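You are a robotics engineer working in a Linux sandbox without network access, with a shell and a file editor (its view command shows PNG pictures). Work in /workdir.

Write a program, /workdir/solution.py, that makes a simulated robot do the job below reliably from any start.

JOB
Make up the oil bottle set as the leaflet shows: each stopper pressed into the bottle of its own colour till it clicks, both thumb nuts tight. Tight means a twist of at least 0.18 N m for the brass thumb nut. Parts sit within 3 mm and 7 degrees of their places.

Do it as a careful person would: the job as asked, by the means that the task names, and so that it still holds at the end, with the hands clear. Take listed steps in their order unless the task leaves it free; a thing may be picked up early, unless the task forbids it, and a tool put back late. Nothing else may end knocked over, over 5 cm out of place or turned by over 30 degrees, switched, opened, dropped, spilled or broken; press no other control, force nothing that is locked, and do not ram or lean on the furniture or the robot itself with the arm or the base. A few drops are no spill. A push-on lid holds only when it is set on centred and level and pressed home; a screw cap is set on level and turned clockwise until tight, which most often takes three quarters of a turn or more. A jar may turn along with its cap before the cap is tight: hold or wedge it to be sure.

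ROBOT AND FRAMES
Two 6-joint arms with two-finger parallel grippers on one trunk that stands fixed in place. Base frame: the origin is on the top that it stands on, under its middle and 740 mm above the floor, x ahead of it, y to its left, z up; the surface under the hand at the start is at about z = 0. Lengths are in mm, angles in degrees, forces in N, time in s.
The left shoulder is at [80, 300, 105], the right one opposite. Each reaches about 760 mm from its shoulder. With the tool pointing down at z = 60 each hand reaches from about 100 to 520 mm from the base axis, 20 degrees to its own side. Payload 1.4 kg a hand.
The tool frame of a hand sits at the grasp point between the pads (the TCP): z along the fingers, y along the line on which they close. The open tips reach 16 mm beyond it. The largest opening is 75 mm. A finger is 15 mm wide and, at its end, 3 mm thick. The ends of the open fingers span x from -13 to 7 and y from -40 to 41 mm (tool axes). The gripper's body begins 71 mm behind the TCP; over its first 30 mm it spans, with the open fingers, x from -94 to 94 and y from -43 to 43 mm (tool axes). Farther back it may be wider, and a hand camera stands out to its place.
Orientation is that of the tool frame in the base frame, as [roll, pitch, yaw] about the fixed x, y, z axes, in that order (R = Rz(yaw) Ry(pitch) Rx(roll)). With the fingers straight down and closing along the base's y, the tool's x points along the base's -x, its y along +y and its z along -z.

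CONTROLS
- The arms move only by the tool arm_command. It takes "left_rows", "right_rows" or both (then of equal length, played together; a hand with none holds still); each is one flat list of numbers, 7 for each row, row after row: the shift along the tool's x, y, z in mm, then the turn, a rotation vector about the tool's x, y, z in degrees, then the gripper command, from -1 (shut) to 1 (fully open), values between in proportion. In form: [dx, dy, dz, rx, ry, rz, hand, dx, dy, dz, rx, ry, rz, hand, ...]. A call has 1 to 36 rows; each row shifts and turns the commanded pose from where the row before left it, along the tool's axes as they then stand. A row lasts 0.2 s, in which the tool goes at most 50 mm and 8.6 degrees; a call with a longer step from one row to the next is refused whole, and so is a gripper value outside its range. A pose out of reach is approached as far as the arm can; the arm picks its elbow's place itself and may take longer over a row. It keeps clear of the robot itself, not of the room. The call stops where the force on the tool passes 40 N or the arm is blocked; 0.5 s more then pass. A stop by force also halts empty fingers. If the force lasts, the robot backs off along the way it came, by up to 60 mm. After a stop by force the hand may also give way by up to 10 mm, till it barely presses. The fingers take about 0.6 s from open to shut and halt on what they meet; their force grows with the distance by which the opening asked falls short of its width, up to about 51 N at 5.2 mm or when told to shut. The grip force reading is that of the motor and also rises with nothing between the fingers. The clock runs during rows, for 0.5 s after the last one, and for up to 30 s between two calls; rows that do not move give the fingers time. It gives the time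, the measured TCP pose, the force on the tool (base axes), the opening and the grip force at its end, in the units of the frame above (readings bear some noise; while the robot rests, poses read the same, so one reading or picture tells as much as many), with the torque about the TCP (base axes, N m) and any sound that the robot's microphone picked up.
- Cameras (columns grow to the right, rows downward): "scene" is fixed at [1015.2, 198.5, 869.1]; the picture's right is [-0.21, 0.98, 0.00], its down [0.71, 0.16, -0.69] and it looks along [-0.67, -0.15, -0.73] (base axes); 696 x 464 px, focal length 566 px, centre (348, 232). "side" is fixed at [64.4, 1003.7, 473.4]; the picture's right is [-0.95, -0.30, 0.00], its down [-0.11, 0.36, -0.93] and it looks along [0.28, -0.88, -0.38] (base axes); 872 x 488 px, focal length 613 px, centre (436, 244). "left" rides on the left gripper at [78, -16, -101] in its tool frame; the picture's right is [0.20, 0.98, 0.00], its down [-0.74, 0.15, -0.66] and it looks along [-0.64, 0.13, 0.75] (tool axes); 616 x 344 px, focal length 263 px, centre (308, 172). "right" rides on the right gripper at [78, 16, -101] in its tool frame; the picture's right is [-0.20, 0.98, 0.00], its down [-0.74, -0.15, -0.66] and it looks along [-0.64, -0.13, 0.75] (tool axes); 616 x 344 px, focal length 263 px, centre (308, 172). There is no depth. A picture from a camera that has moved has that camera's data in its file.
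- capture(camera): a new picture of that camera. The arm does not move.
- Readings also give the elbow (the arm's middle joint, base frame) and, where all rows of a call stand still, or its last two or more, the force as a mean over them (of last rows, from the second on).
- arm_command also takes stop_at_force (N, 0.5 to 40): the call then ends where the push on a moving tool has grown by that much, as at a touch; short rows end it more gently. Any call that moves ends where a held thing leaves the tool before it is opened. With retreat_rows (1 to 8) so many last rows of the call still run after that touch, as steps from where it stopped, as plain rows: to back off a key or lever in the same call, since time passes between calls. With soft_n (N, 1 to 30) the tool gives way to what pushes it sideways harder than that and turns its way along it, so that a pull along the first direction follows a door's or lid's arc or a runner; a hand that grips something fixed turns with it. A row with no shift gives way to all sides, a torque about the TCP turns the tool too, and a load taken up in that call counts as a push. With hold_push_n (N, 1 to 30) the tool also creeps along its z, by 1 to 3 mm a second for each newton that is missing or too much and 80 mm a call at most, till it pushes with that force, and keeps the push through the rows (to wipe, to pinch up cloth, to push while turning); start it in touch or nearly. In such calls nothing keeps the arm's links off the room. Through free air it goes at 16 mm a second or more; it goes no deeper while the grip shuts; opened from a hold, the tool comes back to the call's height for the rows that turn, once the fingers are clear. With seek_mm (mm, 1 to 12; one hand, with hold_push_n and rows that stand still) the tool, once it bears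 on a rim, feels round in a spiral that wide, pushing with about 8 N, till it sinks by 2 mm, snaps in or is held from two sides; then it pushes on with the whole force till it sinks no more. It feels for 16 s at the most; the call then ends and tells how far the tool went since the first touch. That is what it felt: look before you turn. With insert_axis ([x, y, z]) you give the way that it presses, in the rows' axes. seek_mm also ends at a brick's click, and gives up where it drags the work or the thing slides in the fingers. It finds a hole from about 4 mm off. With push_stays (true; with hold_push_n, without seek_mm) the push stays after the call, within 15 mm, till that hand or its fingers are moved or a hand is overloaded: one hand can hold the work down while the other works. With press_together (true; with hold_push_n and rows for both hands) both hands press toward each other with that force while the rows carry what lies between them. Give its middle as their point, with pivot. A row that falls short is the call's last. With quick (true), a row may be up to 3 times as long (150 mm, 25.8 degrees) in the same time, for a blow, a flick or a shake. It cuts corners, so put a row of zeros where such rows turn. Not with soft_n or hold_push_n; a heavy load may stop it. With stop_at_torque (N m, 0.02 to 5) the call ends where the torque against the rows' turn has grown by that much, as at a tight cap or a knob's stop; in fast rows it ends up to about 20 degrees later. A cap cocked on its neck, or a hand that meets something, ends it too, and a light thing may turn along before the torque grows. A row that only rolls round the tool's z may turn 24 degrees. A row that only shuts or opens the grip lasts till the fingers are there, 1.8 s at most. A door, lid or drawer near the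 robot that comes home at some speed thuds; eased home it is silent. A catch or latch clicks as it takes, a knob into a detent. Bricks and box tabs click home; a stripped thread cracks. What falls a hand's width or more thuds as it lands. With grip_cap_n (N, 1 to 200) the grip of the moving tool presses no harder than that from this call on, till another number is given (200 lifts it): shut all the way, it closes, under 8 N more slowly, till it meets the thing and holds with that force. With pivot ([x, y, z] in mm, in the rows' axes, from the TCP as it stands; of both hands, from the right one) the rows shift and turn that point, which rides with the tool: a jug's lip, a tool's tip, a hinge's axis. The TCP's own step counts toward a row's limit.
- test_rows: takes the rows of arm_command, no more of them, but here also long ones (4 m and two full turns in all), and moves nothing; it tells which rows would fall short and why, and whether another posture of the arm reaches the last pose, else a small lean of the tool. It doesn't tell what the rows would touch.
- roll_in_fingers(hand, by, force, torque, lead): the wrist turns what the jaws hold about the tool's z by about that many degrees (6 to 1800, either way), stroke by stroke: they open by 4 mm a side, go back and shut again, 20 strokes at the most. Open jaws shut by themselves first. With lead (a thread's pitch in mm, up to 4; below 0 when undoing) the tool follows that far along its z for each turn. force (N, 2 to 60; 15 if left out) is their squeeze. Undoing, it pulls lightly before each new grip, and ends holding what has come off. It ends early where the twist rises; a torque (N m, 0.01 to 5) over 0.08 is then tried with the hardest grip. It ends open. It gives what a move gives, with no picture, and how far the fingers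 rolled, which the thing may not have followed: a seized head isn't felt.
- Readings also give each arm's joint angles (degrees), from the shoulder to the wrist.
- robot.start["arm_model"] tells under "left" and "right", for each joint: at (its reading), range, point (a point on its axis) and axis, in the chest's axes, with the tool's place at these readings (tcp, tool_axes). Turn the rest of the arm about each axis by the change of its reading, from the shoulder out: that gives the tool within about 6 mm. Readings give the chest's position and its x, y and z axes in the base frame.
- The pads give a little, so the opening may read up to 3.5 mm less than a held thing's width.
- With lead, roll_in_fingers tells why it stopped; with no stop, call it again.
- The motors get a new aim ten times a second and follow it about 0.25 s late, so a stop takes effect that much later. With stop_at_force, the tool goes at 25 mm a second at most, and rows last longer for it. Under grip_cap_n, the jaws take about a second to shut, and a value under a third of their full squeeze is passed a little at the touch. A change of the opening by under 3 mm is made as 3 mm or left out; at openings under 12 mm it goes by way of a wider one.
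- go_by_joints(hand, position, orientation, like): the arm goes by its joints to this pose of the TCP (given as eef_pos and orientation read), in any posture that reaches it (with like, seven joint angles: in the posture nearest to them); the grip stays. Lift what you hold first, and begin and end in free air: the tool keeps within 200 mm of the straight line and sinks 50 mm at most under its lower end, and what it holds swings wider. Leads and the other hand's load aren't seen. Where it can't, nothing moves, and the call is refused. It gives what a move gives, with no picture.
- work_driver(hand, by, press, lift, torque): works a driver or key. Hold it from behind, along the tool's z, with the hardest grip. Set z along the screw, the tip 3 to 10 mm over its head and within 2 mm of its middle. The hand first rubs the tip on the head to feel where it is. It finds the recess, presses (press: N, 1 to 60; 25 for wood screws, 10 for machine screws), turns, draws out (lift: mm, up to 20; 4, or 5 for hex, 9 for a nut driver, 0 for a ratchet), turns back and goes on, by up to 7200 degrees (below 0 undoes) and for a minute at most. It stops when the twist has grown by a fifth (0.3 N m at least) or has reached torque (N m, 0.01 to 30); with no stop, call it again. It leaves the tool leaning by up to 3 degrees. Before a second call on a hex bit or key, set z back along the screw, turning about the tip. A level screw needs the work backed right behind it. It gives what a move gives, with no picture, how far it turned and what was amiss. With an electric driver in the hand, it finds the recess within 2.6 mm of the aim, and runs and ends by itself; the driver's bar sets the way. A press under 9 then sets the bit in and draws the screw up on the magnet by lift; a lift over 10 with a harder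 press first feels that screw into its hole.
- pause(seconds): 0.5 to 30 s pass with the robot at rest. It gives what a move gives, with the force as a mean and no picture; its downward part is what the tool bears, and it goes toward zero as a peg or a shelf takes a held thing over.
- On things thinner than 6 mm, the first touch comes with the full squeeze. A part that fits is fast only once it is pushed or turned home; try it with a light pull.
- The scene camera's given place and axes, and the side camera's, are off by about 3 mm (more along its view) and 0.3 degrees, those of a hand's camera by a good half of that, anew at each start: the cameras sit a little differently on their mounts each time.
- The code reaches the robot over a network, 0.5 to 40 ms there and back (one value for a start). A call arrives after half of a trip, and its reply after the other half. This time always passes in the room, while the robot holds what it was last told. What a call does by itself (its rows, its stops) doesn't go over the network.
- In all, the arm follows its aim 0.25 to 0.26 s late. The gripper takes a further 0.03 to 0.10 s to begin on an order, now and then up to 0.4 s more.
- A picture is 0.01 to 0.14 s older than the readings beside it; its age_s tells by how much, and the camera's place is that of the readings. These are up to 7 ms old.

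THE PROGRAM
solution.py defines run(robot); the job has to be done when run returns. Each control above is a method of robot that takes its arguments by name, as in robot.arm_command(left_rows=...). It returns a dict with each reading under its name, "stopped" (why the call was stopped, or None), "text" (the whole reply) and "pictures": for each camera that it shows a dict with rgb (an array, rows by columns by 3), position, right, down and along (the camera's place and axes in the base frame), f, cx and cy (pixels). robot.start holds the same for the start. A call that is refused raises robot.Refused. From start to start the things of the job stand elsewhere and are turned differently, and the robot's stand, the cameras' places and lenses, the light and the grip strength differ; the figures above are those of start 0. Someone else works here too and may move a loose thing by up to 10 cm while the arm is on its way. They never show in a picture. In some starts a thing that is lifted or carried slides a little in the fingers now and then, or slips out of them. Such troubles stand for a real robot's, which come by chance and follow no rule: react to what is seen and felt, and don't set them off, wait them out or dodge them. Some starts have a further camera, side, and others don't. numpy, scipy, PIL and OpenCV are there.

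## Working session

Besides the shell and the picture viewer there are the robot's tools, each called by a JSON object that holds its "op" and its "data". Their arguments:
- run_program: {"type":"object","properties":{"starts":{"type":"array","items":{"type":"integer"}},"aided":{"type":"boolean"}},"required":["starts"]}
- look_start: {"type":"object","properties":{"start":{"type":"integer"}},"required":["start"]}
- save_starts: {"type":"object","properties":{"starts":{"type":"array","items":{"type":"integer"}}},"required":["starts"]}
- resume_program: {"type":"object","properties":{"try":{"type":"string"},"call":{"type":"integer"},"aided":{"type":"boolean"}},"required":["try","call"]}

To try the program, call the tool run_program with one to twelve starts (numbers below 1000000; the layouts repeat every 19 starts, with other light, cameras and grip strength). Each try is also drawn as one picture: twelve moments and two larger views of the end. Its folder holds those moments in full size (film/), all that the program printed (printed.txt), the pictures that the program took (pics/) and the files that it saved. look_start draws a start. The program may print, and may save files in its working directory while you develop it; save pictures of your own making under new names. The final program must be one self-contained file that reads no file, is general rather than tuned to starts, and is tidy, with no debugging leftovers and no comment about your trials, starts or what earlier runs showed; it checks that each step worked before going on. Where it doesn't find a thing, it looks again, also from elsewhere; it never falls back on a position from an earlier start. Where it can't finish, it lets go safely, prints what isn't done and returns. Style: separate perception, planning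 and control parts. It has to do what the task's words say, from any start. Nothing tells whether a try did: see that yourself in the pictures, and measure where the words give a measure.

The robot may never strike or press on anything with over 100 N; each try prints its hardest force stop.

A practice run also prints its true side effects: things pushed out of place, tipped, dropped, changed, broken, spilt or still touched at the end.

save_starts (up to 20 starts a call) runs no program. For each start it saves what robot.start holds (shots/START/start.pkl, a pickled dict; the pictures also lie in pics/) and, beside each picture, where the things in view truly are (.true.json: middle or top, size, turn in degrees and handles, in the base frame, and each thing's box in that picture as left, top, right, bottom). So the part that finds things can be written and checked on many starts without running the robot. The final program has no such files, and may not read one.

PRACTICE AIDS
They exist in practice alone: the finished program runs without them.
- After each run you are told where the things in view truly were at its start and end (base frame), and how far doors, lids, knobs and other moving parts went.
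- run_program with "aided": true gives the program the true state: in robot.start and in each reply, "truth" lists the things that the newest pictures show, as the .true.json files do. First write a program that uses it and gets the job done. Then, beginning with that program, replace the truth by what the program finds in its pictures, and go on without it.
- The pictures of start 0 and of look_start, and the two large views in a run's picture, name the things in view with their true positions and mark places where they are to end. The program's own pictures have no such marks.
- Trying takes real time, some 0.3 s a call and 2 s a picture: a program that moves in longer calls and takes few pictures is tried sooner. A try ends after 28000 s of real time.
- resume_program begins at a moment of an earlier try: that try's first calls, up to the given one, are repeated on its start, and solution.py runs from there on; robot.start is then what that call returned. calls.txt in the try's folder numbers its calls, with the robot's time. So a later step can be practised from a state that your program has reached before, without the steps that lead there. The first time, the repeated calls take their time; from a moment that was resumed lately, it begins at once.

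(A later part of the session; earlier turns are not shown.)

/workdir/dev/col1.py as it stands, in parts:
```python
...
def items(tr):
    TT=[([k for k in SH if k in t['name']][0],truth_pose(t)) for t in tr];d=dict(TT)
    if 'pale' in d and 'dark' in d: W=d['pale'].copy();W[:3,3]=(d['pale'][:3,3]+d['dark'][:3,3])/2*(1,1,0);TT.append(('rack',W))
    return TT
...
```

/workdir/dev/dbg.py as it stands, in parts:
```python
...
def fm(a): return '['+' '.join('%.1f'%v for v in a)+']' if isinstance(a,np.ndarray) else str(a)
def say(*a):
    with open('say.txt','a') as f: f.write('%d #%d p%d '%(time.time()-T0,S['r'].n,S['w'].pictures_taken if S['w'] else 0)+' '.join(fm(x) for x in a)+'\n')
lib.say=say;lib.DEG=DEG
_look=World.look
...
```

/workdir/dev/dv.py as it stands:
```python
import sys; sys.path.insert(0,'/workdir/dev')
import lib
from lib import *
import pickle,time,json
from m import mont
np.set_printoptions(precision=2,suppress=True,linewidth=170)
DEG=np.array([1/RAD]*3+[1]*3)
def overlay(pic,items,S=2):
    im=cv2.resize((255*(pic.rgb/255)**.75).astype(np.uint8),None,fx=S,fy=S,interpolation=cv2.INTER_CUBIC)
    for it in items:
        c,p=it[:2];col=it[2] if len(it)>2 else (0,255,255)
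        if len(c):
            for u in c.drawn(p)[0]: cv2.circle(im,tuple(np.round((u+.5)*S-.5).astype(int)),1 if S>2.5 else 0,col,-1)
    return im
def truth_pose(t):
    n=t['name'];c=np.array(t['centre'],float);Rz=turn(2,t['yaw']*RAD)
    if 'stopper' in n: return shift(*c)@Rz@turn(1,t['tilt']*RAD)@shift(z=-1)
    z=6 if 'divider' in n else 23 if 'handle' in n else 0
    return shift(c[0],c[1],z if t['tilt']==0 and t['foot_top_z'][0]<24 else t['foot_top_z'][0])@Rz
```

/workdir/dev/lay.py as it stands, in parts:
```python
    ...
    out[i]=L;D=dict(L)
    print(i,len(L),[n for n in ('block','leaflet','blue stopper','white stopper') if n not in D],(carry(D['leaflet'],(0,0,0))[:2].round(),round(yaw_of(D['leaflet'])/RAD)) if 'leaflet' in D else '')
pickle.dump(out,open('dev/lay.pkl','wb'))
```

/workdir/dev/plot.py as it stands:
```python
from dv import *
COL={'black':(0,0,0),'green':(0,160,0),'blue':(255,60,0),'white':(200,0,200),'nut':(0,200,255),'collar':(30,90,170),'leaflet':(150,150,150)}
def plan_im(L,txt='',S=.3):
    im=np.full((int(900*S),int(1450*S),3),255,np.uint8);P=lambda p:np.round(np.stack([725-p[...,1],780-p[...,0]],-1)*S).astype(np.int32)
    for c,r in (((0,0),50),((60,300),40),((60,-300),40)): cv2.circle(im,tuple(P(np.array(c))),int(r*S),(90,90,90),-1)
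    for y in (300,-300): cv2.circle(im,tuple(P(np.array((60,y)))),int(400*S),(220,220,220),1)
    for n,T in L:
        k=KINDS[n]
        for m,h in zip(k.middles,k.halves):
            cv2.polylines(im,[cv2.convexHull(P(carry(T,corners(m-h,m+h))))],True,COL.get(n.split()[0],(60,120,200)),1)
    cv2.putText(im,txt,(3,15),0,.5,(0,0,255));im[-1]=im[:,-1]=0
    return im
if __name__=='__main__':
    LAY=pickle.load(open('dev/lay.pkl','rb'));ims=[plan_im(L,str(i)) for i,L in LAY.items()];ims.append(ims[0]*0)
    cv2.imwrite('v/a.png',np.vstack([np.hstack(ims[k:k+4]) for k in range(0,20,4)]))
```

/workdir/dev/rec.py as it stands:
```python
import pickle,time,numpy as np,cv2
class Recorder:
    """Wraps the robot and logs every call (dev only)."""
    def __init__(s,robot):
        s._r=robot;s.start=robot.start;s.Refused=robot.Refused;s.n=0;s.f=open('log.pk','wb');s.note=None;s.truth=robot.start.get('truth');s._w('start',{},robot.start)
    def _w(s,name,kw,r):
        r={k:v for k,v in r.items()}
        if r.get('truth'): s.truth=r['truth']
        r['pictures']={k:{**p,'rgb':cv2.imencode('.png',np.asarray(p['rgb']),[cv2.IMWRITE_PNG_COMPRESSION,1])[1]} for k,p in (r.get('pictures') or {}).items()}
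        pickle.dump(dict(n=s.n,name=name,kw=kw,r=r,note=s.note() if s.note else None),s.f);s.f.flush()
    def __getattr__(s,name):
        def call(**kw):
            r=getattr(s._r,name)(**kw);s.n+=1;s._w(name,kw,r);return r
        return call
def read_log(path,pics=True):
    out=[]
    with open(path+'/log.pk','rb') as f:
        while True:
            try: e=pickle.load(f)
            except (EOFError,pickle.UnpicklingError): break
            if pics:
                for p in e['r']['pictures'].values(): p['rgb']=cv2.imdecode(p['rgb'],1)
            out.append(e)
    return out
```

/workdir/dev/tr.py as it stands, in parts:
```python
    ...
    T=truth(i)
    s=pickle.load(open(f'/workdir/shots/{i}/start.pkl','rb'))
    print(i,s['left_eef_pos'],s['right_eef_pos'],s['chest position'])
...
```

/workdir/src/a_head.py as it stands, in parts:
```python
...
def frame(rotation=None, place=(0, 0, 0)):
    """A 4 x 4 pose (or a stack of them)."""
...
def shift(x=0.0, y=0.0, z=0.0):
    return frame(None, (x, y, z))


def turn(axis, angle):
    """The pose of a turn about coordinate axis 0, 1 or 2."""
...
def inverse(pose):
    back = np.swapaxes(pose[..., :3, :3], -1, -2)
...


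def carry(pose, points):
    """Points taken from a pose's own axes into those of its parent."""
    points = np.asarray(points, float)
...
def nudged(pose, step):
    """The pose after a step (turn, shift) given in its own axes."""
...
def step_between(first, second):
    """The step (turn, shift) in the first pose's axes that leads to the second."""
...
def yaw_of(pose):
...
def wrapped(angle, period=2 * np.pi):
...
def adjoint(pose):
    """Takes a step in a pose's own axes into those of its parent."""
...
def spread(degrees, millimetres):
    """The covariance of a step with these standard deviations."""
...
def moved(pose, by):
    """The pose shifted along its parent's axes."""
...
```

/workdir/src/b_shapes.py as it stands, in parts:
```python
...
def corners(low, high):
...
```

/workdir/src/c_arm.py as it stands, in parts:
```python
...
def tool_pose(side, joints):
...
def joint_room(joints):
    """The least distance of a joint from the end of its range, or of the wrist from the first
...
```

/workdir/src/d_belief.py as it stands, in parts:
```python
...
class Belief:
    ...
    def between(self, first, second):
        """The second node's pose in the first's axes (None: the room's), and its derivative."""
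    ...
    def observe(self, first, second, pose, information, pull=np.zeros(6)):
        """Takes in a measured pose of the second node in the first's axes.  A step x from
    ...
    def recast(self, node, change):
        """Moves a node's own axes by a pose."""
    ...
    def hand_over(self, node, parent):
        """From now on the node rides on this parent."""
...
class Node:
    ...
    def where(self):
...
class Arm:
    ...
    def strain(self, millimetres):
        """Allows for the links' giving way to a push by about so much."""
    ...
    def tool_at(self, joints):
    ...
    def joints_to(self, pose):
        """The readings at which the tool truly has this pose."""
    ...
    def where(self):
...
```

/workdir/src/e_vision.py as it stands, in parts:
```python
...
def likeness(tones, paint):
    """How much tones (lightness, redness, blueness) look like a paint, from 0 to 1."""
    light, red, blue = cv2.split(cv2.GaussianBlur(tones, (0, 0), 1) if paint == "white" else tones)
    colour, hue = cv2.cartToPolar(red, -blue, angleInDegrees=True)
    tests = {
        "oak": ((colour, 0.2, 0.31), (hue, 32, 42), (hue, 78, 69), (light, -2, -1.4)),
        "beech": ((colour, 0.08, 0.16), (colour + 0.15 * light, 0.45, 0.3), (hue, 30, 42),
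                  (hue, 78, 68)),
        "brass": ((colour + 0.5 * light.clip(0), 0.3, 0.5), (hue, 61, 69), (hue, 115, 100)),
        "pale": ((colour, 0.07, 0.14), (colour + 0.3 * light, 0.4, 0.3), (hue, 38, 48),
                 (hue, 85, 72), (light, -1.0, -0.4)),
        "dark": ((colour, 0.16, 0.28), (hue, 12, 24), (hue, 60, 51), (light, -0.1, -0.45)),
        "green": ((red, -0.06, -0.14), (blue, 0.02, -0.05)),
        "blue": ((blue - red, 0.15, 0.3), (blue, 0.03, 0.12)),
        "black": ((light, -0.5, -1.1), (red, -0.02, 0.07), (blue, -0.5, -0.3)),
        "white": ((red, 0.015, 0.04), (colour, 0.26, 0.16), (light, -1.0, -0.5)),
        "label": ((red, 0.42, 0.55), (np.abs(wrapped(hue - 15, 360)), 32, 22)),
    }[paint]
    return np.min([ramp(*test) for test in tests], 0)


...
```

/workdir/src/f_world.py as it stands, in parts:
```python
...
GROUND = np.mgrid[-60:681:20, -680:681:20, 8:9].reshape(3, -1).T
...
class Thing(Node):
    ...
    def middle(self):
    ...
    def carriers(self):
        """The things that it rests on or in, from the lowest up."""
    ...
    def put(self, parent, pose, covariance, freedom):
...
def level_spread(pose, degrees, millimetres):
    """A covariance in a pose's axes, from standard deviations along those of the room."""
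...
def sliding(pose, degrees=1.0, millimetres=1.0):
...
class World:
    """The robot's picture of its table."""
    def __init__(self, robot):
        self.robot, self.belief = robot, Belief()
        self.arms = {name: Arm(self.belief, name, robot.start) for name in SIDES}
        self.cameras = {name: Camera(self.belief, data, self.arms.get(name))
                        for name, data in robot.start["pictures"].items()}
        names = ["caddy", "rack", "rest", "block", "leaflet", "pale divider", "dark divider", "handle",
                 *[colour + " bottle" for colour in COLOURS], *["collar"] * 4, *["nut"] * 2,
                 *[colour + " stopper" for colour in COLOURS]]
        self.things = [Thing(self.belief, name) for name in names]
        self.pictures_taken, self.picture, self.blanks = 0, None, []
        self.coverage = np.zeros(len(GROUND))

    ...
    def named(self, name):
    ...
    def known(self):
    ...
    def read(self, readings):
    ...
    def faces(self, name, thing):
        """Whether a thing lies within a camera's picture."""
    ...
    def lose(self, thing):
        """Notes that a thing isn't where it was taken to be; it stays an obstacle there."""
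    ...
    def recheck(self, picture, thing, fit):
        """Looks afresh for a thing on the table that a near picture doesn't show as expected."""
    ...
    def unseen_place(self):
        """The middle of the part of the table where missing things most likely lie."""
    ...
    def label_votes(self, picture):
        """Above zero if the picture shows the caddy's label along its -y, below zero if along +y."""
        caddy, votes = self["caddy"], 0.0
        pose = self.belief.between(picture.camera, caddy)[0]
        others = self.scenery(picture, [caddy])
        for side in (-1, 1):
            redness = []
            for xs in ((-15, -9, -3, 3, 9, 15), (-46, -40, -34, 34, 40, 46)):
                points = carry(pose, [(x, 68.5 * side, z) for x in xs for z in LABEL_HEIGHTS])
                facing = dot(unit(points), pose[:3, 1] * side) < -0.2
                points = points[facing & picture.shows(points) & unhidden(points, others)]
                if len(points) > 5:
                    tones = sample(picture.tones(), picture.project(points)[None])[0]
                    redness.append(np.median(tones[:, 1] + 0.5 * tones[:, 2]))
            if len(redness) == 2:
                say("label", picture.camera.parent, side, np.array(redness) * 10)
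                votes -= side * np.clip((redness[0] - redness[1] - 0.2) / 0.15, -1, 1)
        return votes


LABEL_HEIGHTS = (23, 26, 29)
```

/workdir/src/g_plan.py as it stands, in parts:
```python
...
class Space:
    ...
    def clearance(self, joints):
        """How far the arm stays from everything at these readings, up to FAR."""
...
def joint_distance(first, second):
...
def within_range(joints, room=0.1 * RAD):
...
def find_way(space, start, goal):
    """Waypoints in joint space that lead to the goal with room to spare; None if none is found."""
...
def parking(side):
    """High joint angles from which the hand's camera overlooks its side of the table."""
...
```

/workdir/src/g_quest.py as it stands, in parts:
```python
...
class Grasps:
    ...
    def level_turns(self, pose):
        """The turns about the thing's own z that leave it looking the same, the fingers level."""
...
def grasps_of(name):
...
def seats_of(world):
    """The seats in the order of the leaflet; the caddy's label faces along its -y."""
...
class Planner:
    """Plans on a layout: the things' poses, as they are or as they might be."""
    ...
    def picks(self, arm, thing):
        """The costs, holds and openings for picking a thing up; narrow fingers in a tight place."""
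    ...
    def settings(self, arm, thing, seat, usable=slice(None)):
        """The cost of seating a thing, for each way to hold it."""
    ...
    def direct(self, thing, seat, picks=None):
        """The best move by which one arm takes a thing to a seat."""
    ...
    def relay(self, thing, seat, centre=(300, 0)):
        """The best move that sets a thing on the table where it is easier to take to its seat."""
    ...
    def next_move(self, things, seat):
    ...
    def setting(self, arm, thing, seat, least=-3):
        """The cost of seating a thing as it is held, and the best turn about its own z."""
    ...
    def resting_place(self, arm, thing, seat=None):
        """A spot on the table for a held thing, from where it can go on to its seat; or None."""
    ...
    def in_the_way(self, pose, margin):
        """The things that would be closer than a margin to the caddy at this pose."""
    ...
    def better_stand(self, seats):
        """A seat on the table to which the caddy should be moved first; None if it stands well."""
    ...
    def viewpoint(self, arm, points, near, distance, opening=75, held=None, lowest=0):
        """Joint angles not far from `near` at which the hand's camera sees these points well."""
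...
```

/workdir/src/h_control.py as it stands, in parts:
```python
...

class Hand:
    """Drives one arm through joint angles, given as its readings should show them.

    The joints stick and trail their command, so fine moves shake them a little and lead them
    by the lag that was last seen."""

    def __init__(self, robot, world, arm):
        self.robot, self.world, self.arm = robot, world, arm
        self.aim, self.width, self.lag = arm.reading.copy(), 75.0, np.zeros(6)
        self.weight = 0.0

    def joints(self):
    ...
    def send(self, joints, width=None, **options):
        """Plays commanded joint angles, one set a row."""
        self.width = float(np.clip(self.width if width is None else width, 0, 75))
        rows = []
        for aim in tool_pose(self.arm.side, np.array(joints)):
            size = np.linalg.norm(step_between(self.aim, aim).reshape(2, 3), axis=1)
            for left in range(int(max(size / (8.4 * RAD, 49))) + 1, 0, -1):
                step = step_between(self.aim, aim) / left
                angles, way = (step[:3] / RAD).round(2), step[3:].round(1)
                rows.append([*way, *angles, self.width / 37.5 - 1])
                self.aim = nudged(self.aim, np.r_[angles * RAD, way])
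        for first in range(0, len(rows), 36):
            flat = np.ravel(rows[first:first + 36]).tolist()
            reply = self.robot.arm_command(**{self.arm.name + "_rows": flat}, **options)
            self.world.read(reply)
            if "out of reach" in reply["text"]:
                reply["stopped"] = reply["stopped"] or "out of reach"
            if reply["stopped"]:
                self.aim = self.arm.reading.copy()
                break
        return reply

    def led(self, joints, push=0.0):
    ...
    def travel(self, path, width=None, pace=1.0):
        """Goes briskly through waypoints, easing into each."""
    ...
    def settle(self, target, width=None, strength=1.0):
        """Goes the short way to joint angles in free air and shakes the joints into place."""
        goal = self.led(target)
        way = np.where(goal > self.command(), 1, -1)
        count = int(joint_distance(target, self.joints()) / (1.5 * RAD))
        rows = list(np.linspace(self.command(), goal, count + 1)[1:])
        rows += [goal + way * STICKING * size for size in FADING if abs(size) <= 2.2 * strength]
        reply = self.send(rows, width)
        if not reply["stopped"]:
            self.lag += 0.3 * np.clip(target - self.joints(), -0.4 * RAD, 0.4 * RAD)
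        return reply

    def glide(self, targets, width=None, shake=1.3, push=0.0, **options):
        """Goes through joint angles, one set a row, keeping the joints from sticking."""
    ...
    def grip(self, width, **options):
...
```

View /workdir/v/a.png

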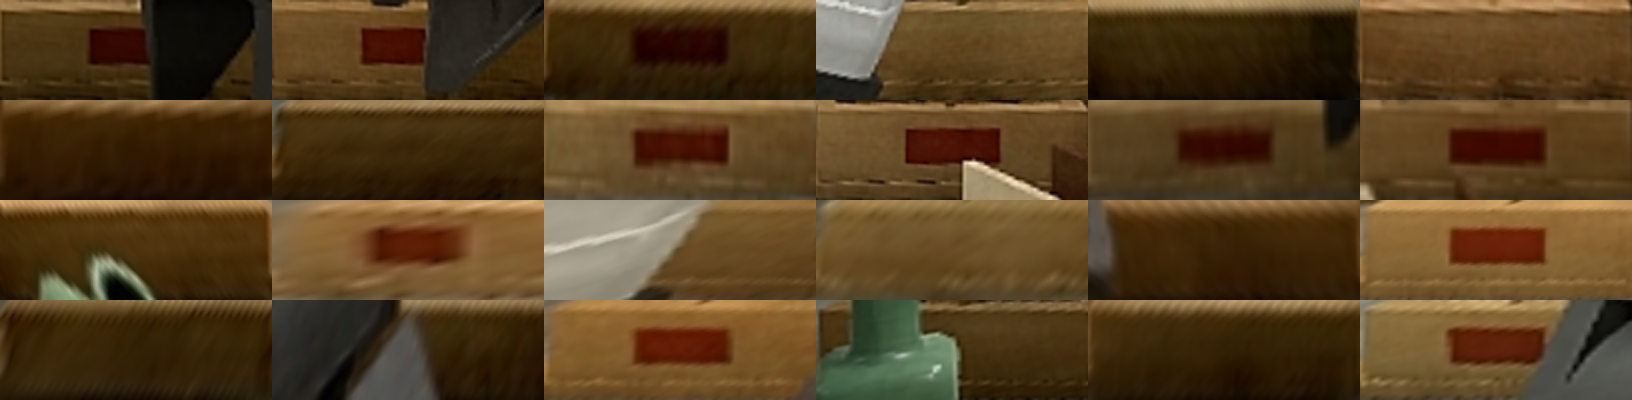

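```bash
cd /workdir; python3 - <<'EOF'
p='/workdir/src/e_vision.py';s=open(p).read()
s=s.replace('''        "label": ((red, 0.42, 0.55), (np.abs(wrapped(hue - 15, 360)), 32, 22)),
''','');open(p,'w').write(s)
p='/workdir/src/f_world.py';s=open(p).read()
s=s.replace('''

LABEL_HEIGHTS = (23, 26, 29)
''','').replace("for z in LABEL_HEIGHTS","for z in (23, 26, 29)")
s=s.replace('''                say("label", picture.camera.parent, side, np.array(redness) * 10)
''','')
open(p,'w').write(s)
p='/workdir/src/h_control.py';s=open(p).read()
s=s.replace('''class Hand:''','''class Setback(Exception):
    """A step went wrong in a way that a new attempt may mend."""


class Hand:''')
s=s.replace('''        self.weight = 0.0
''','''        self.weight, self.clicks = 0.0, 0
''')
s=s.replace('''            if "out of reach" in reply["text"]:
                reply["stopped"] = reply["stopped"] or "out of reach"
            if reply["stopped"]:
                self.aim = self.arm.reading.copy()
                break
        return reply
''','''            self.clicks += "click" in reply["text"]
            say(*[line for line in reply["text"].split("\\n") if "sound" in line or "stopped" in line])
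            if reply["stopped"] or "out of reach" in reply["text"]:
                self.aim = self.arm.reading.copy()
                if reply["stopped"] and not options:
                    raise Setback("the %s arm was %s" % (self.arm.name, reply["stopped"]))
                return False
        return True
''')
s=s.replace('''        """Plays commanded joint angles, one set a row."""''','''        """Plays commanded joint angles, one set a row; tells whether all rows were played."""''')
s=s.replace('''        reply = self.send(rows, width)
        if not reply["stopped"]:
            self.lag += 0.3 * np.clip(target - self.joints(), -0.4 * RAD, 0.4 * RAD)
        return reply
''','''        if self.send(rows, width):
            self.lag += 0.3 * np.clip(target - self.joints(), -0.4 * RAD, 0.4 * RAD)
''')
open(p,'w').write(s)
p='/workdir/dev/dbg.py';s=open(p).read()
s=s.replace("def say(*a):\n","def say(*a):\n    if not a: return\n");open(p,'w').write(s)
EOF
cat > src/j_job.py <<'EOF'
# ======================================================================
# Control: moving about, taking and setting down
# ======================================================================
def about(point, covariance, pose):
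    """A covariance of steps about a point in the tool's axes, in the axes of a held thing."""
    change = adjoint(inverse(pose) @ shift(*point))
    return change @ covariance @ change.T


class Worker:
    """One arm with its hand and camera, and the simple things that it can do."""

    def __init__(self, robot, world, arm, crew):
        self.world, self.arm, self.crew = world, arm, crew
        self.hand, self.low = Hand(robot, world, arm), False

    def load(self):
        return next((thing for thing in self.world.known() if thing.parent is self.arm), None)

    def go(self, goal, width=None):
        """Goes to joint angles by a free way, after the other arm has parked."""
        for other in self.crew.values():
            if other is not self:
                other.park()
        self.move(goal, width)

    def park(self):
        if joint_distance(self.arm.joints, parking(self.arm.side)) > 3 * RAD:
            self.move(parking(self.arm.side))

    def move(self, goal, width=None):
        thing, opening = self.load(), max(self.arm.opening, width or 0)
        space = Planner(self.world).space(self.arm, opening, thing, True)
        way = find_way(space, self.hand.joints(), goal) if joint_room(goal) > -0.5 * RAD else None
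        if way is None:
            raise Setback("no free way for the %s arm" % self.arm.name)
        self.hand.travel(way, width, 0.7 if thing else 1.0)

    def over(self, tool, least, most):
        """The joint angles that hold the tool as high over a pose as is handy."""
        joints = self.arm.joints_to(moved(tool, np.linspace(most, least, 8)[:, None] * UP))
        return joints[np.argmax(np.minimum(joint_room(joints), 1.5 * RAD))]

    def line(self, tool, start, end, step):
        """The joint angles, a row apart, on an upright line through a tool pose."""
        heights = np.linspace(start, end, int(abs(end - start) / step) + 2)[1:]
        joints = self.arm.joints_to(moved(tool, heights[:, None] * UP))
        joints = joints[joint_room(joints) > -1.5 * RAD]
        if not len(joints):
            raise Setback("that is out of the %s arm's reach" % self.arm.name)
        return within_range(joints, 0.3 * RAD)

    def hover(self, tool, height):
        self.hand.settle(self.line(tool, height + 1, height, 9)[-1])

    def rise(self, least, most, width=None):
        """Lifts the tool straight up."""
        tool, self.low = self.arm.where(), False
        top = self.arm.tool_at(self.over(tool, least, most))[2, 3] - tool[2, 3]
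        self.hand.glide(self.line(tool, 0, np.nan_to_num(top, nan=least), 6), width, 0.8)

    def sight(self, *things, nudges=(0, 3, 10), everywhere=False):
        """Looks at things through the hand's camera, and through the others if it misses one.
        Gives those that none has seen."""
        missed = set(things)
        for name in sorted(self.world.cameras, key=lambda name: name != self.arm.name):
            if name == self.arm.name or (missed or everywhere) and self.world.faces(name, things[-1]):
                fits = self.world.look(name, *things, extras=max(0, 3 - len(things)), nudges=nudges)
                missed -= {thing for thing, fit in zip(things, fits) if fit}
        return missed

    def view(self, points, near, distance, lowest=0):
        """Takes the hand's camera to where it sees these points; tells whether it could."""
        held = self.load()
        goal = Planner(self.world).viewpoint(self.arm, points, near, distance,
                                             self.arm.opening if held else 75, held, lowest)
        if goal is not None:
            self.go(goal, None if held else 75)
        return goal is not None

    def examine(self, thing, near):
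        """Has a close look at a thing from a little way off these joint angles."""
        if not self.view(thing.points(), near, 170 + thing.kind.size / 2):
            return
        world, family = self.world, [*thing.carriers(), thing]
        if len(family) == 1 and thing.kind.size < 150:
            fit = world.look(self.arm.name, thing, nudges=(0, 3, 10))[0]
            if world.recheck(world.picture, thing, fit) or fit is None:
                return
        elif thing not in self.sight(*family, nudges=(0, 3, 12, 45)):
            return
        elif not self.sight(*family[:-1], thing) - {thing} and thing.kind.size > 100:
            world.lose(thing)
        raise Setback("the %s isn't where it was" % thing.name)

    def take(self, move):
        """Picks a thing up."""
        arm, thing, hand = self.arm, move.thing, self.hand
        lift, first = grasps_of(thing.name).lift, thing.where()

        def tool():
            spin = yaw_of(inverse(thing.where()) @ first) if thing.kind.turns == 4 else 0
            return thing.where() @ turn(2, spin) @ move.hold

        self.go(self.over(tool(), lift, lift + 20), move.opening)
        for attempt in range(4):
            if self.sight(thing):
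                raise Setback("the %s isn't where it was" % thing.name)
            if attempt and np.linalg.norm((tool() - arm.where())[:2, 3]) < 1.5:
                break
            self.hover(tool(), lift - 4)
        self.low = True
        hand.glide(self.line(tool(), lift - 4, 0, 4), shake=1.0)
        self.world.look(arm.name, thing, extras=1)
        if np.linalg.norm((tool() - arm.where())[:3, 3]) > 1.5:
            hand.settle(self.line(tool(), 1, 0, 9)[-1], strength=0.7)
        self.grasp(thing, inverse(thing.where()) @ tool())
        hand.weight = thing.kind.weight
        self.rise(lift, lift + 15)
        self.check_hold(thing)

    def grasp(self, thing, hold, **options):
        """Shuts the fingers, which centre the thing and turn it square to them."""
        before = self.world.belief.between(self.arm, thing)[0]
        thing.origin = thing.parent, thing.pose, thing.freedom
        self.hand.grip(0, **options)
        say("gripped", thing.name, "opening", self.arm.opening, "off", step_between(inverse(hold), before) * DEG)
        spins = thing.kind.turns > 2
        if spins:
            hold = turn(2, yaw_of(inverse(before) @ inverse(hold))) @ hold
        step = step_between(np.eye(4), before @ hold) * (0, 1, 0, 1, 0, 1)
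        pose = nudged(np.eye(4), step) @ inverse(hold)
        doubt = about((0, 0, 6), spread((0.8, 2, 0.8), (1.2, 0.5, 1.2)), pose)
        thing.put(self.arm, pose, doubt + spread((0, 0, 3 * spins), 0),
                  about((0, 0, 6), spread((0.2, 1.5, 0.2), (0.7, 0.1, 0.7)), pose))

    def holds(self, thing):
        return -4.5 < self.arm.opening - grasps_of(thing.name).width < 5

    def check_hold(self, thing, *others, everywhere=False):
        """Measures a held thing in the fingers, and other things beside it."""
        if not self.holds(thing):
            raise Setback("the %s isn't in the fingers" % thing.name)
        missed = self.sight(*others, thing, nudges=(0, 2, 7), everywhere=everywhere)
        if others and set(others) <= missed:
            raise Setback("the %s isn't where it was" % others[-1].name)

    def let_go(self, thing, seat, spin, opening):
        """Opens the fingers and notes the thing as lying in a seat."""
        self.hand.weight = 0.0
        self.hand.glide(self.hand.joints()[None], shake=0.7)
        self.hand.grip(opening)
        pose = seat.pose @ spin
        loose = sliding(pose, 60 * seat.play / thing.kind.size, seat.play)
        tipping = level_spread(pose, (0.3, 0.3, 0), (0.3, 0.3, 0.6))
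        if seat.support is None:
            self.world.belief.hand_over(thing, None)
            change = step_between(pose, thing.pose)
            turned = np.arctan2(dot(change[:3], pose[2, :3]), 1)
            pose = frame(turn(2, turned)[:3, :3] @ pose[:3, :3], (*thing.pose[:2, 3], pose[2, 3]))
            thing.put(None, pose, loose + tipping * 0.1, sliding(pose, 50 / thing.kind.size))
        else:
            thing.put(seat.support, pose, loose + tipping, loose + 2 * tipping)
        seat.holder = thing

    def withdraw(self):
        """Makes ready for a new attempt: notes what has left the fingers and lifts the hand."""
        thing = self.load()
        if thing and not self.holds(thing):
            self.hand.weight = 0.0
            thing.fumbles[self.arm] += 1
            parent, pose, freedom = thing.origin
            if parent and np.linalg.norm((parent.where() @ pose - thing.where())[:2, 3]) < 15:
                thing.put(parent, pose, 9 * freedom, freedom)
            else:
                self.world.lose(thing)
                thing.pose = moved(thing.pose, -UP * (thing.pose[2, 3] - 12))
        if self.low:
            self.rise(30, 65)


class Insertion:
    """Brings a held thing down into its seat, by eye and by feel."""

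    def __init__(self, worker, thing, seat, spin):
        self.worker, self.arm, self.hand = worker, worker.arm, worker.hand
        self.thing, self.seat, self.spin = thing, seat, spin
        self.supports = [*seat.support.carriers(), seat.support] if seat.support else []

    def goal(self):
        return self.seat.place() @ self.spin

    def tool(self):
        return self.goal() @ inverse(self.thing.pose)

    def above(self):
        return self.worker.over(self.tool(), self.seat.lift, self.seat.lift + 18)

    def look(self, everywhere=False):
        """Measures how far the thing is off sideways, at worst, and how high it is."""
        self.worker.check_hold(self.thing, *self.supports, everywhere=everywhere)
        points = self.thing.points()
        off = points - carry(self.goal() @ inverse(self.thing.where()), points)
        say("   miss", step_between(self.goal(), self.thing.where()) * DEG, "F", self.arm.force)
        return np.linalg.norm(off[:, :2], axis=1).max(), off[:, 2].mean()

    def lower(self, start, end, step, **options):
        self.hand.glide(self.worker.line(self.tool(), start, end, step), **options)

    def align(self, height):
        for _ in range(3):
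            self.worker.hover(self.tool(), height)
            if self.look()[0] < self.seat.play + 0.5:
                break

    def feel(self, height, radius, phase):
        """Rubs the thing lightly round a spiral where it bears on a rim."""
        part = np.linspace(0, 1, 33)
        angle = phase + 2 * np.pi * (1.2 + radius / 2) * part ** 0.7
        offsets = np.c_[np.cos(angle), np.sin(angle), 0 * part] * radius * part[:, None] ** 0.6
        twist = np.sin(17 * part) * 2 * radius / self.thing.kind.size * (self.thing.kind.turns < 24)
        tools = moved(self.goal() @ turn(2, twist) @ inverse(self.thing.pose), offsets + height * UP)
        joints = self.arm.joints_to(tools)
        usable = joint_room(joints) > 0
        if usable.any():
            self.hand.glide(joints[usable], shake=1.0, push=np.minimum(part * 20, 2.0)[usable])

    def note_inside(self):
        """Tells the filter that the thing is within its play of the seat, sideways."""
        support, belief = self.seat.support, self.thing.belief
        pose = belief.between(support, self.thing)[0]
        pose[:2, 3] = self.seat.pose[:2, 3]
        belief.observe(support, self.thing, pose,
                       np.diag([0, 0, 0, 1, 1, 0]) / (0.3 + 0.7 * self.seat.play) ** 2)

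    def pass_gate(self, gate, height):
        """Gets the thing past one rim, from a height over it; gives the height that it reaches."""
        for attempt in range(6):
            if not gate + 3 < height < gate + 9:
                self.lower(height, gate + 4, 5)
            if attempt or gate == self.seat.gates[0]:
                self.align(gate + 4)
            self.lower(gate + 4, max(gate - 9, -2), 1.3)
            self.arm.strain(1.5)
            height = self.look()[1]
            if height > gate - 3:
                height = self.look(everywhere=True)[1]
                self.feel(height - 1, min(2 + attempt, 5), 2.4 * attempt)
                self.arm.strain(1.5)
                height = self.look()[1]
                say("  felt")
            say("  gate", gate, "height %.1f" % height)
            if height < gate - 3:
                self.note_inside()
                return height
        raise Setback("the %s doesn't go in" % self.thing.name)

    def carry_out(self):
        """Gives the height over the seat at which the thing comes to rest."""
        self.worker.go(self.above())
        height = self.look(everywhere=bool(self.supports))[1]
        self.worker.low = True
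        for gate in self.seat.gates:
            height = self.pass_gate(gate, height)
        self.lower(height, self.seat.early - 2, 3.5)
        self.arm.strain(1.5)
        return self.look()[1]
EOF
cat > src/k_flow.py <<'EOF'
# ======================================================================
# Control: the job as a whole
# ======================================================================
class Job:
    """Fills the seats in the leaflet's order and mends what goes wrong on the way."""

    def __init__(self, robot):
        self.world = World(robot)
        self.crew = {}
        self.crew.update({arm: Worker(robot, self.world, arm, self.crew)
                          for arm in self.world.arms.values()})
        self.seats, self.label_votes = seats_of(self.world), 0.0

    def unfold(self):
        """Lifts both hands clear of the table, whatever stands on it."""
        for arm, worker in self.crew.items():
            joints = worker.hand.joints() - (0, 25 * RAD, 0, 0, 0, 0)
            worker.hand.travel([joints, parking(arm.side)])

    def inspect(self, name):
        picture = self.world.inspect(name)
        if self.world["caddy"].found and abs(self.label_votes) < 1.9:
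            self.label_votes += self.world.label_votes(picture)

    def look_round(self):
        for name in sorted(self.world.cameras, key=lambda name: name in SIDES):
            self.inspect(name)

    def look_at(self, points, distance):
        """Inspects some points from well above, through the nearer hand's camera."""
        place = points.mean(0)
        for worker in sorted(self.crew.values(), key=lambda worker: (
                bool(worker.load()), -worker.arm.side * place[1])):
            near = np.array([np.arctan2(place[1] - 300 * worker.arm.side, max(place[0] - 60, 60)),
                             (np.hypot(place[0] - 60, place[1] - 300 * worker.arm.side) - 380) / 400,
                             0.1, -0.4, 0, 0])
            if worker.view(points, near, distance, 200):
                return self.inspect(worker.arm.name)

    def search(self, wanted, views):
        """Looks where the table is least known, until none of the wanted things is missing."""
        for _ in range(views):
            if not wanted():
                break
            say("search", [thing.name for thing in self.world.things if not thing.found])
            points = self.world.unseen_place()
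            self.look_at(points, 330)
            self.world.coverage += 0.1 * (cdist(GROUND, points).min(1) < 50)

    def survey(self):
        """Finds all things, and tells the caddy's front from its back."""
        world, caddy = self.world, self.world["caddy"]
        self.look_round()
        self.search(lambda: any(not thing.found for thing in world.things), 6)
        for side in (-1, 1) * 2:
            if caddy.found and abs(self.label_votes) < 1.9:
                self.look_at(carry(caddy.where(), corners((-40, 75 * side, 20), (40, 90 * side, 30))), 280)
        if abs(self.label_votes) < 0.5:
            raise Setback("the caddy's label hasn't been seen")
        if self.label_votes < 0:
            world.belief.recast(caddy, turn(2, np.pi))
        self.label_votes = np.inf

    def spares(self, name):
        """The known things of a name that haven't been seated."""
        return [thing for thing in self.world.known()
                if thing.name == name and all(seat.holder is not thing for seat in self.seats)]

    def fetch(self, plan):
        """Plans a move, has a close look at its thing, plans anew and picks the thing up."""
        move = plan()
        for _ in range(3):
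            if not np.isfinite(move.cost):
                break
            worker, thing = self.crew[move.arm], move.thing
            lift, seen = grasps_of(thing.name).lift, thing.where()
            worker.examine(thing, worker.over(seen @ move.hold, lift, lift + 20))
            if move.seat.support or np.abs(step_between(seen, thing.where()) / ([0.1] * 3 + [8] * 3)).max() > 1:
                move = plan()
            if move.arm is worker.arm and move.thing is thing:
                say("==", thing.name, worker.arm.name, "%.1f" % move.cost, "to", move.seat.support and move.seat.support.name, move.seat.pose[:3, 3], "hold", step_between(np.eye(4), move.hold @ inverse(POINTING_DOWN)) * DEG)
                worker.take(move)
                return worker, thing, move.seat
        raise Setback("no way found to take the next part to its place")

    def deliver(self, worker, thing, seat):
        """Sets a held thing into a seat; on the table instead if it can't be reached as it is held."""
        cost, spin = Planner(self.world).setting(worker.arm, thing, seat)
        if seat.support and np.isfinite(cost):
            worker.examine(seat.support, Insertion(worker, thing, seat, spin).above())
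            cost, spin = Planner(self.world).setting(worker.arm, thing, seat)
        if not np.isfinite(cost):
            return self.put_aside(worker, thing, seat if seat.support else None)
        insertion = Insertion(worker, thing, seat, spin)
        height = insertion.carry_out()
        say("  down %.1f" % height)
        if "stopper" in thing.name and seat.support:
            seat.fast = press_home(insertion, height)
        elif thing.name == "nut" and seat.support:
            return start_nut(insertion, height)
        grasps = grasps_of(thing.name)
        worker.let_go(thing, seat, spin, grasps.narrow + 2)
        worker.rise(grasps.lift, grasps.lift + 20)
        fit = self.world.look(worker.arm.name, *thing.carriers(), thing, extras=0)[-1]
        say("released", thing.name, fit and round(fit.matched, 2), step_between(seat.pose @ spin, thing.pose) * DEG)
        if seat.support is None:
            self.world.recheck(self.world.picture, thing, fit)

    def put_aside(self, worker, thing, seat=None):
        spot = Planner(self.world).resting_place(worker.arm, thing, seat)
        if spot is None:
            raise Setback("no place found to put down the %s" % thing.name)
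        self.deliver(worker, thing, spot)

    def carrier(self):
        return next(((worker, worker.load()) for worker in self.crew.values() if worker.load()), None)

    def place_caddy(self):
        """Moves the caddy to where both arms can work on it, if need be."""
        caddy, left = self.world["caddy"], [seat for seat in self.seats if not seat.holder]
        if self.carrier() and self.carrier()[1] is not caddy:
            self.put_aside(*self.carrier())
        stand = Planner(self.world).better_stand(left)
        if stand is None:
            return
        say("stand", stand.pose[:3, 3], yaw_of(stand.pose) / RAD)
        for thing in Planner(self.world).in_the_way(stand.pose, 16):
            reserved = [(caddy.kind, stand.pose)]
            self.deliver(*self.fetch(lambda: Planner(self.world, None, reserved).relay(
                thing, None, (300, 170 * np.sign(thing.middle()[1] - stand.pose[1, 3])))))
        if self.carrier():
            self.deliver(*self.carrier(), stand)
        else:
            self.deliver(*self.fetch(lambda: Planner(self.world).direct(caddy, stand)))

    def fill(self, seat):
        """Brings a thing into a seat, by way of the table if need be."""
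        for _ in range(4):
            if seat.holder:
                return
            if self.carrier():
                worker, thing = self.carrier()
                if thing.name == seat.name:
                    self.deliver(worker, thing, seat)
                else:
                    self.put_aside(worker, thing)
                continue
            self.search(lambda: not self.spares(seat.name) or not self.world["caddy"].found, 8)
            self.deliver(*self.fetch(lambda: Planner(self.world).next_move(self.spares(seat.name), seat)))
        if not seat.holder:
            raise Setback("the %s isn't in its place yet" % seat.name)

    def recover(self):
        for worker in self.crew.values():
            worker.withdraw()
        for name in self.world.cameras:
            if name not in SIDES:
                self.inspect(name)
        for worker in self.crew.values():
            worker.park()
        self.look_round()

    def attempt(self, step, *arguments):
        """Does a step, again after a setback."""
        for tries in range(6):
            try:
                if tries:
                    self.recover()
                return step(*arguments)
            except Setback as setback:
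                print("Setback:", setback)
                say("SETBACK", setback)
        raise Setback("gave up")
EOF
cat > dev/sim.py <<'EOF'
"""planning-only walk through the layouts"""
from dv import *
LAY=pickle.load(open('/workdir/dev/lay.pkl','rb'));lib.say=lambda *a:None
class Rb:
    def __init__(s,st): s.start=st
def make(i):
    w=World(Rb(pickle.load(open(f'/workdir/shots/{i}/start.pkl','rb'))))
    for a in w.arms.values(): a.joints=parking(a.side);a.reading=tool_pose(a.side,a.joints);a.memo=None
    for n,T in LAY[i]:
        t=[t for t in w.named(n) if not t.found]
        if t: t[0].put(None,T,spread(1,1),spread(1,1))
    for n,c in (('pale divider','rack'),('dark divider','rack'),('handle','rest')):
        if w[n].found and w[c].found: w.belief.hand_over(w[n],w[c])
    return w
def apply(w,m):
    m.thing.put(m.seat.support,m.seat.pose,spread(1,1),spread(1,1));m.seat.holder=m.thing
def walk(w,seats,out):
    for seat in seats:
        txt=''
        for k in range(3):
            th=[t for t in w.known() if t.name==seat.name and all(s.holder is not t for s in seats)]
            if not th: txt='-';break
            m=Planner(w).next_move(th,seat)
            if not np.isfinite(m.cost):
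                P=Planner(w);txt+='[%.0f/%.0f]'%(min(P.picks(a,t)[0].min() for a in P.arms for t in th),min(P.settings(a,th[0],seat).min() for a in P.arms));apply(w,m._replace(thing=th[0],seat=seat));break
            apply(w,m);txt+=m.arm.name[0].upper()+('%.0f'%m.cost if m.seat is seat else '>')
            if m.seat is seat: break
        out.append(txt)
if __name__=='__main__':
  for i in eval(sys.argv[1]):
    t0=time.time();w=make(i);seats=seats_of(w);out=[];c=w['caddy'];st=Planner(w).better_stand(seats);t1=time.time()-t0
    if st:
        out.append('(%.0f,%.0f|%.0f)'%(*st.pose[:2,3],yaw_of(st.pose)/RAD))
        for t in Planner(w).in_the_way(st.pose,16):
            m=Planner(w,None,[(c.kind,st.pose)]).relay(t,None,(300,170*np.sign(t.middle()[1]-st.pose[1,3])));out.append('~%s%.0f'%(t.name.split()[-1][:3],m.cost))
            if np.isfinite(m.cost): apply(w,m)
        m=Planner(w).direct(c,st);out.append('C%s%.0f'%(m.arm.name[0],m.cost));apply(w,m)
    walk(w,seats,out);print('%2d %.0f+%.0fs'%(i,t1,time.time()-t0-t1),*out,flush=True)
EOF
(python3 dev/sim.py "range(0,19,2)" > /tmp/a.txt 2>&1 & python3 dev/sim.py "range(1,19,2)" > /tmp/b.txt 2>&1; wait); cat /tmp/a.txt /tmp/b.txt
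```

```text
 0 53+9s (290,-80|160) Cl1 L11 L2 R3 R2 R2 R4 R5 R6 L6 L6 [inf/5] L12 L13 L8 L1 R7 L7
 2 65+7s (210,-0|-50) Cl1 L10 L2 R2 R4 R2 R2 L5 L6 R6 R10 L8 L7 L10 L9 L1 L7 L7
 4 45+7s L8 L2 R4 L1 R4 R4 L5 L5 R6 R7 L10 L8 L>R7 L>R7 L1 L8 L7
 6 37+5s (230,80|-80) ~bot9 Cl1 L8 L2 R2 L2 R2 L2 R6 L5 L5 L5 L8 L7 L>L7 R14 L1 L8 L7
 8 32+2s (270,0|-80) Cl1 L8 L2 R2 R4 R2 R2 R6 R8 R5 - L11 L9 L12 L12 L1 L7 L7
10 35+4s L10 L2 R1 R5 R1 R2 R5 R6 R5 - L8 L7 L>L7 [inf/5] L1 L7 L11
12 42+12s (230,-20|80) ~bot9 ~col12 ~col12 ~col12 Cr1 L8 L2 R1 L3 R1 R2 L5 R5 R8 R5 L8 L8 L8 R8 L1 R7 L7
14 38+7s R11 R2 R2 R4 R1 R1 R6 R7 R5 R5 [inf/5] R17 R9 [inf/5] L1 L7 R8
16 40+4s (290,-40|-100) ~sto12 Cr1 L9 L2 L7 R5 R2 R2 R5 R8 R5 R5 L7 [inf/5] L11 L7 L1 L6 R7
18 38+5s L8 L2 L4 L2 R4 R2 R6 R8 R5 L5 [inf/5] L7 L17 L9 L1 L7 L7
 1 62+8s (210,-20|90) Cr1 L8 L2 R2 R1 R1 R1 R5 R5 R7 R11 L6 R15 L9 L13 L1 L7 L7
 3 65+10s L9 L2 R1 L2 R1 L2 R5 L5 R5 R5 R7 L8 L>R7 L>L7 L1 L7 L7
 5 45+3s L8 L2 R2 L2 R3 R2 R7 L7 R5 R11 L10 L7 L7 L8 L1 R7 L7
 7 19+2s R9 R2 R2 R5 R1 R2 R5 R8 R5 R8 L14 L7 - R6 R1 R7 R7
 9 37+9s (270,20|90) Cl1 L8 L2 R2 L1 R4 R2 R5 L5 R8 R6 L9 L>L7 [2/5] L>L8 L1 L7 L7
11 39+2s L8 L2 R2 R2 R4 R2 R5 R5 R8 R9 L7 L7 L8 L11 L1 L7 R7
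13 33+3s R11 R2 R2 R4 R3 R1 R6 R6 R5 R6 R7 L7 L8 R8 L2 L7 R9
15 32+8s R10 R2 R2 R2 R2 R2 R5 R6 R5 R6 L7 L>L7 R9 [inf/5] L>R10 L>R7 [inf/5]
17 34+9s R10 R2 R7 R2 R2 R2 R6 R5 R6 R24 L7 R>L7 [inf/5] R>R8 R1 R9 L>R7
```

```bash
cd /workdir; cat > dev/t3.py <<'EOF'
from sim import *
from plot import plan_im
ims=[]
for i,n in ((0,'black stopper'),(10,'white stopper'),(14,'black stopper'),(14,'white stopper'),(15,'white stopper'),(16,'green stopper'),(17,'blue stopper'),(18,'black stopper'),(9,'blue stopper'),(15,'nut')):
    w=make(i)
    for t in w.things:
        if t.name.split()[-1] in('bottle','collar','divider'): t.pose=shift(z=-999);t.parent=None
    t=max(w.named(n),key=lambda t:t.middle()[0]);T=t.where();P=Planner(w);g=grasps_of(n);print(i,n,t.middle().round(),'axis',T[:3,2])
    for a in P.arms:
        H=g.level_turns(T)[None]@g.tools[:,None];q=a.joints_to(T@H);ro=np.minimum(joint_room(q),joint_room(a.joints_to(moved(T@H,g.lift*UP))))
        cl=P.space(a,g.narrow,t).clearance(q);print('   ',a.name,'reach',(ro>.01).sum(),'best clear %.1f'%cl[ro>.01].max(initial=-99))
    im=plan_im([(x.name,x.where()) for x in w.known() if x.pose[2,3]>-99],S=1.2);c=((725-t.middle()[1])*1.2,(780-t.middle()[0])*1.2);im=cv2.getRectSubPix(im,(360,360),c);cv2.putText(im,'%d %s'%(i,n),(3,15),0,.5,(0,0,255));im[-1]=im[:,-1]=0;ims.append(im)
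cv2.imwrite('v/a.png',np.vstack([np.hstack(ims[:5]),np.hstack(ims[5:])]))
EOF
python3 dev/t3.py
```

```text
0 black stopper [452. 340.  13.] axis [-0.27  0.96 -0.06]
    left reach 27 best clear -8.5
    right reach 0 best clear -99.0
10 white stopper [472.  63.  13.] axis [ 0.43 -0.9  -0.05]
    left reach 0 best clear -99.0
    right reach 0 best clear -99.0
14 black stopper [153. 267.  14.] axis [ 0.91 -0.41 -0.05]
    left reach 12 best clear -3.2
    right reach 0 best clear -99.0
14 white stopper [438. 603.  13.] axis [ 0.62  0.78 -0.06]
    left reach 0 best clear -99.0
    right reach 0 best clear -99.0
15 white stopper [434. -11.  13.] axis [-0.54 -0.84 -0.06]
    left reach 2 best clear -6.3
    right reach 17 best clear -7.8
16 green stopper [ 63. 119.  13.] axis [-0.94 -0.34 -0.03]
    left reach 17 best clear -9.8
    right reach 34 best clear -4.2
17 blue stopper [548.  13.  13.] axis [ 0.28 -0.96 -0.04]
    left reach 0 best clear -99.0
    right reach 0 best clear -99.0
18 black stopper [538.  59.  13.] axis [ 0.19 -0.91  0.35]
    left reach 0 best clear -99.0
    right reach 9 best clear -46.1
9 blue stopper [584.  77.  12.] axis [-0.74  0.56  0.38]
    left reach 14 best clear 13.4
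    right reach 0 best clear -99.0
15 nut [618. -87.   8.] axis [0. 0. 1.]
    left reach 1 best clear -21.9
    right reach 25 best clear -7.1
```

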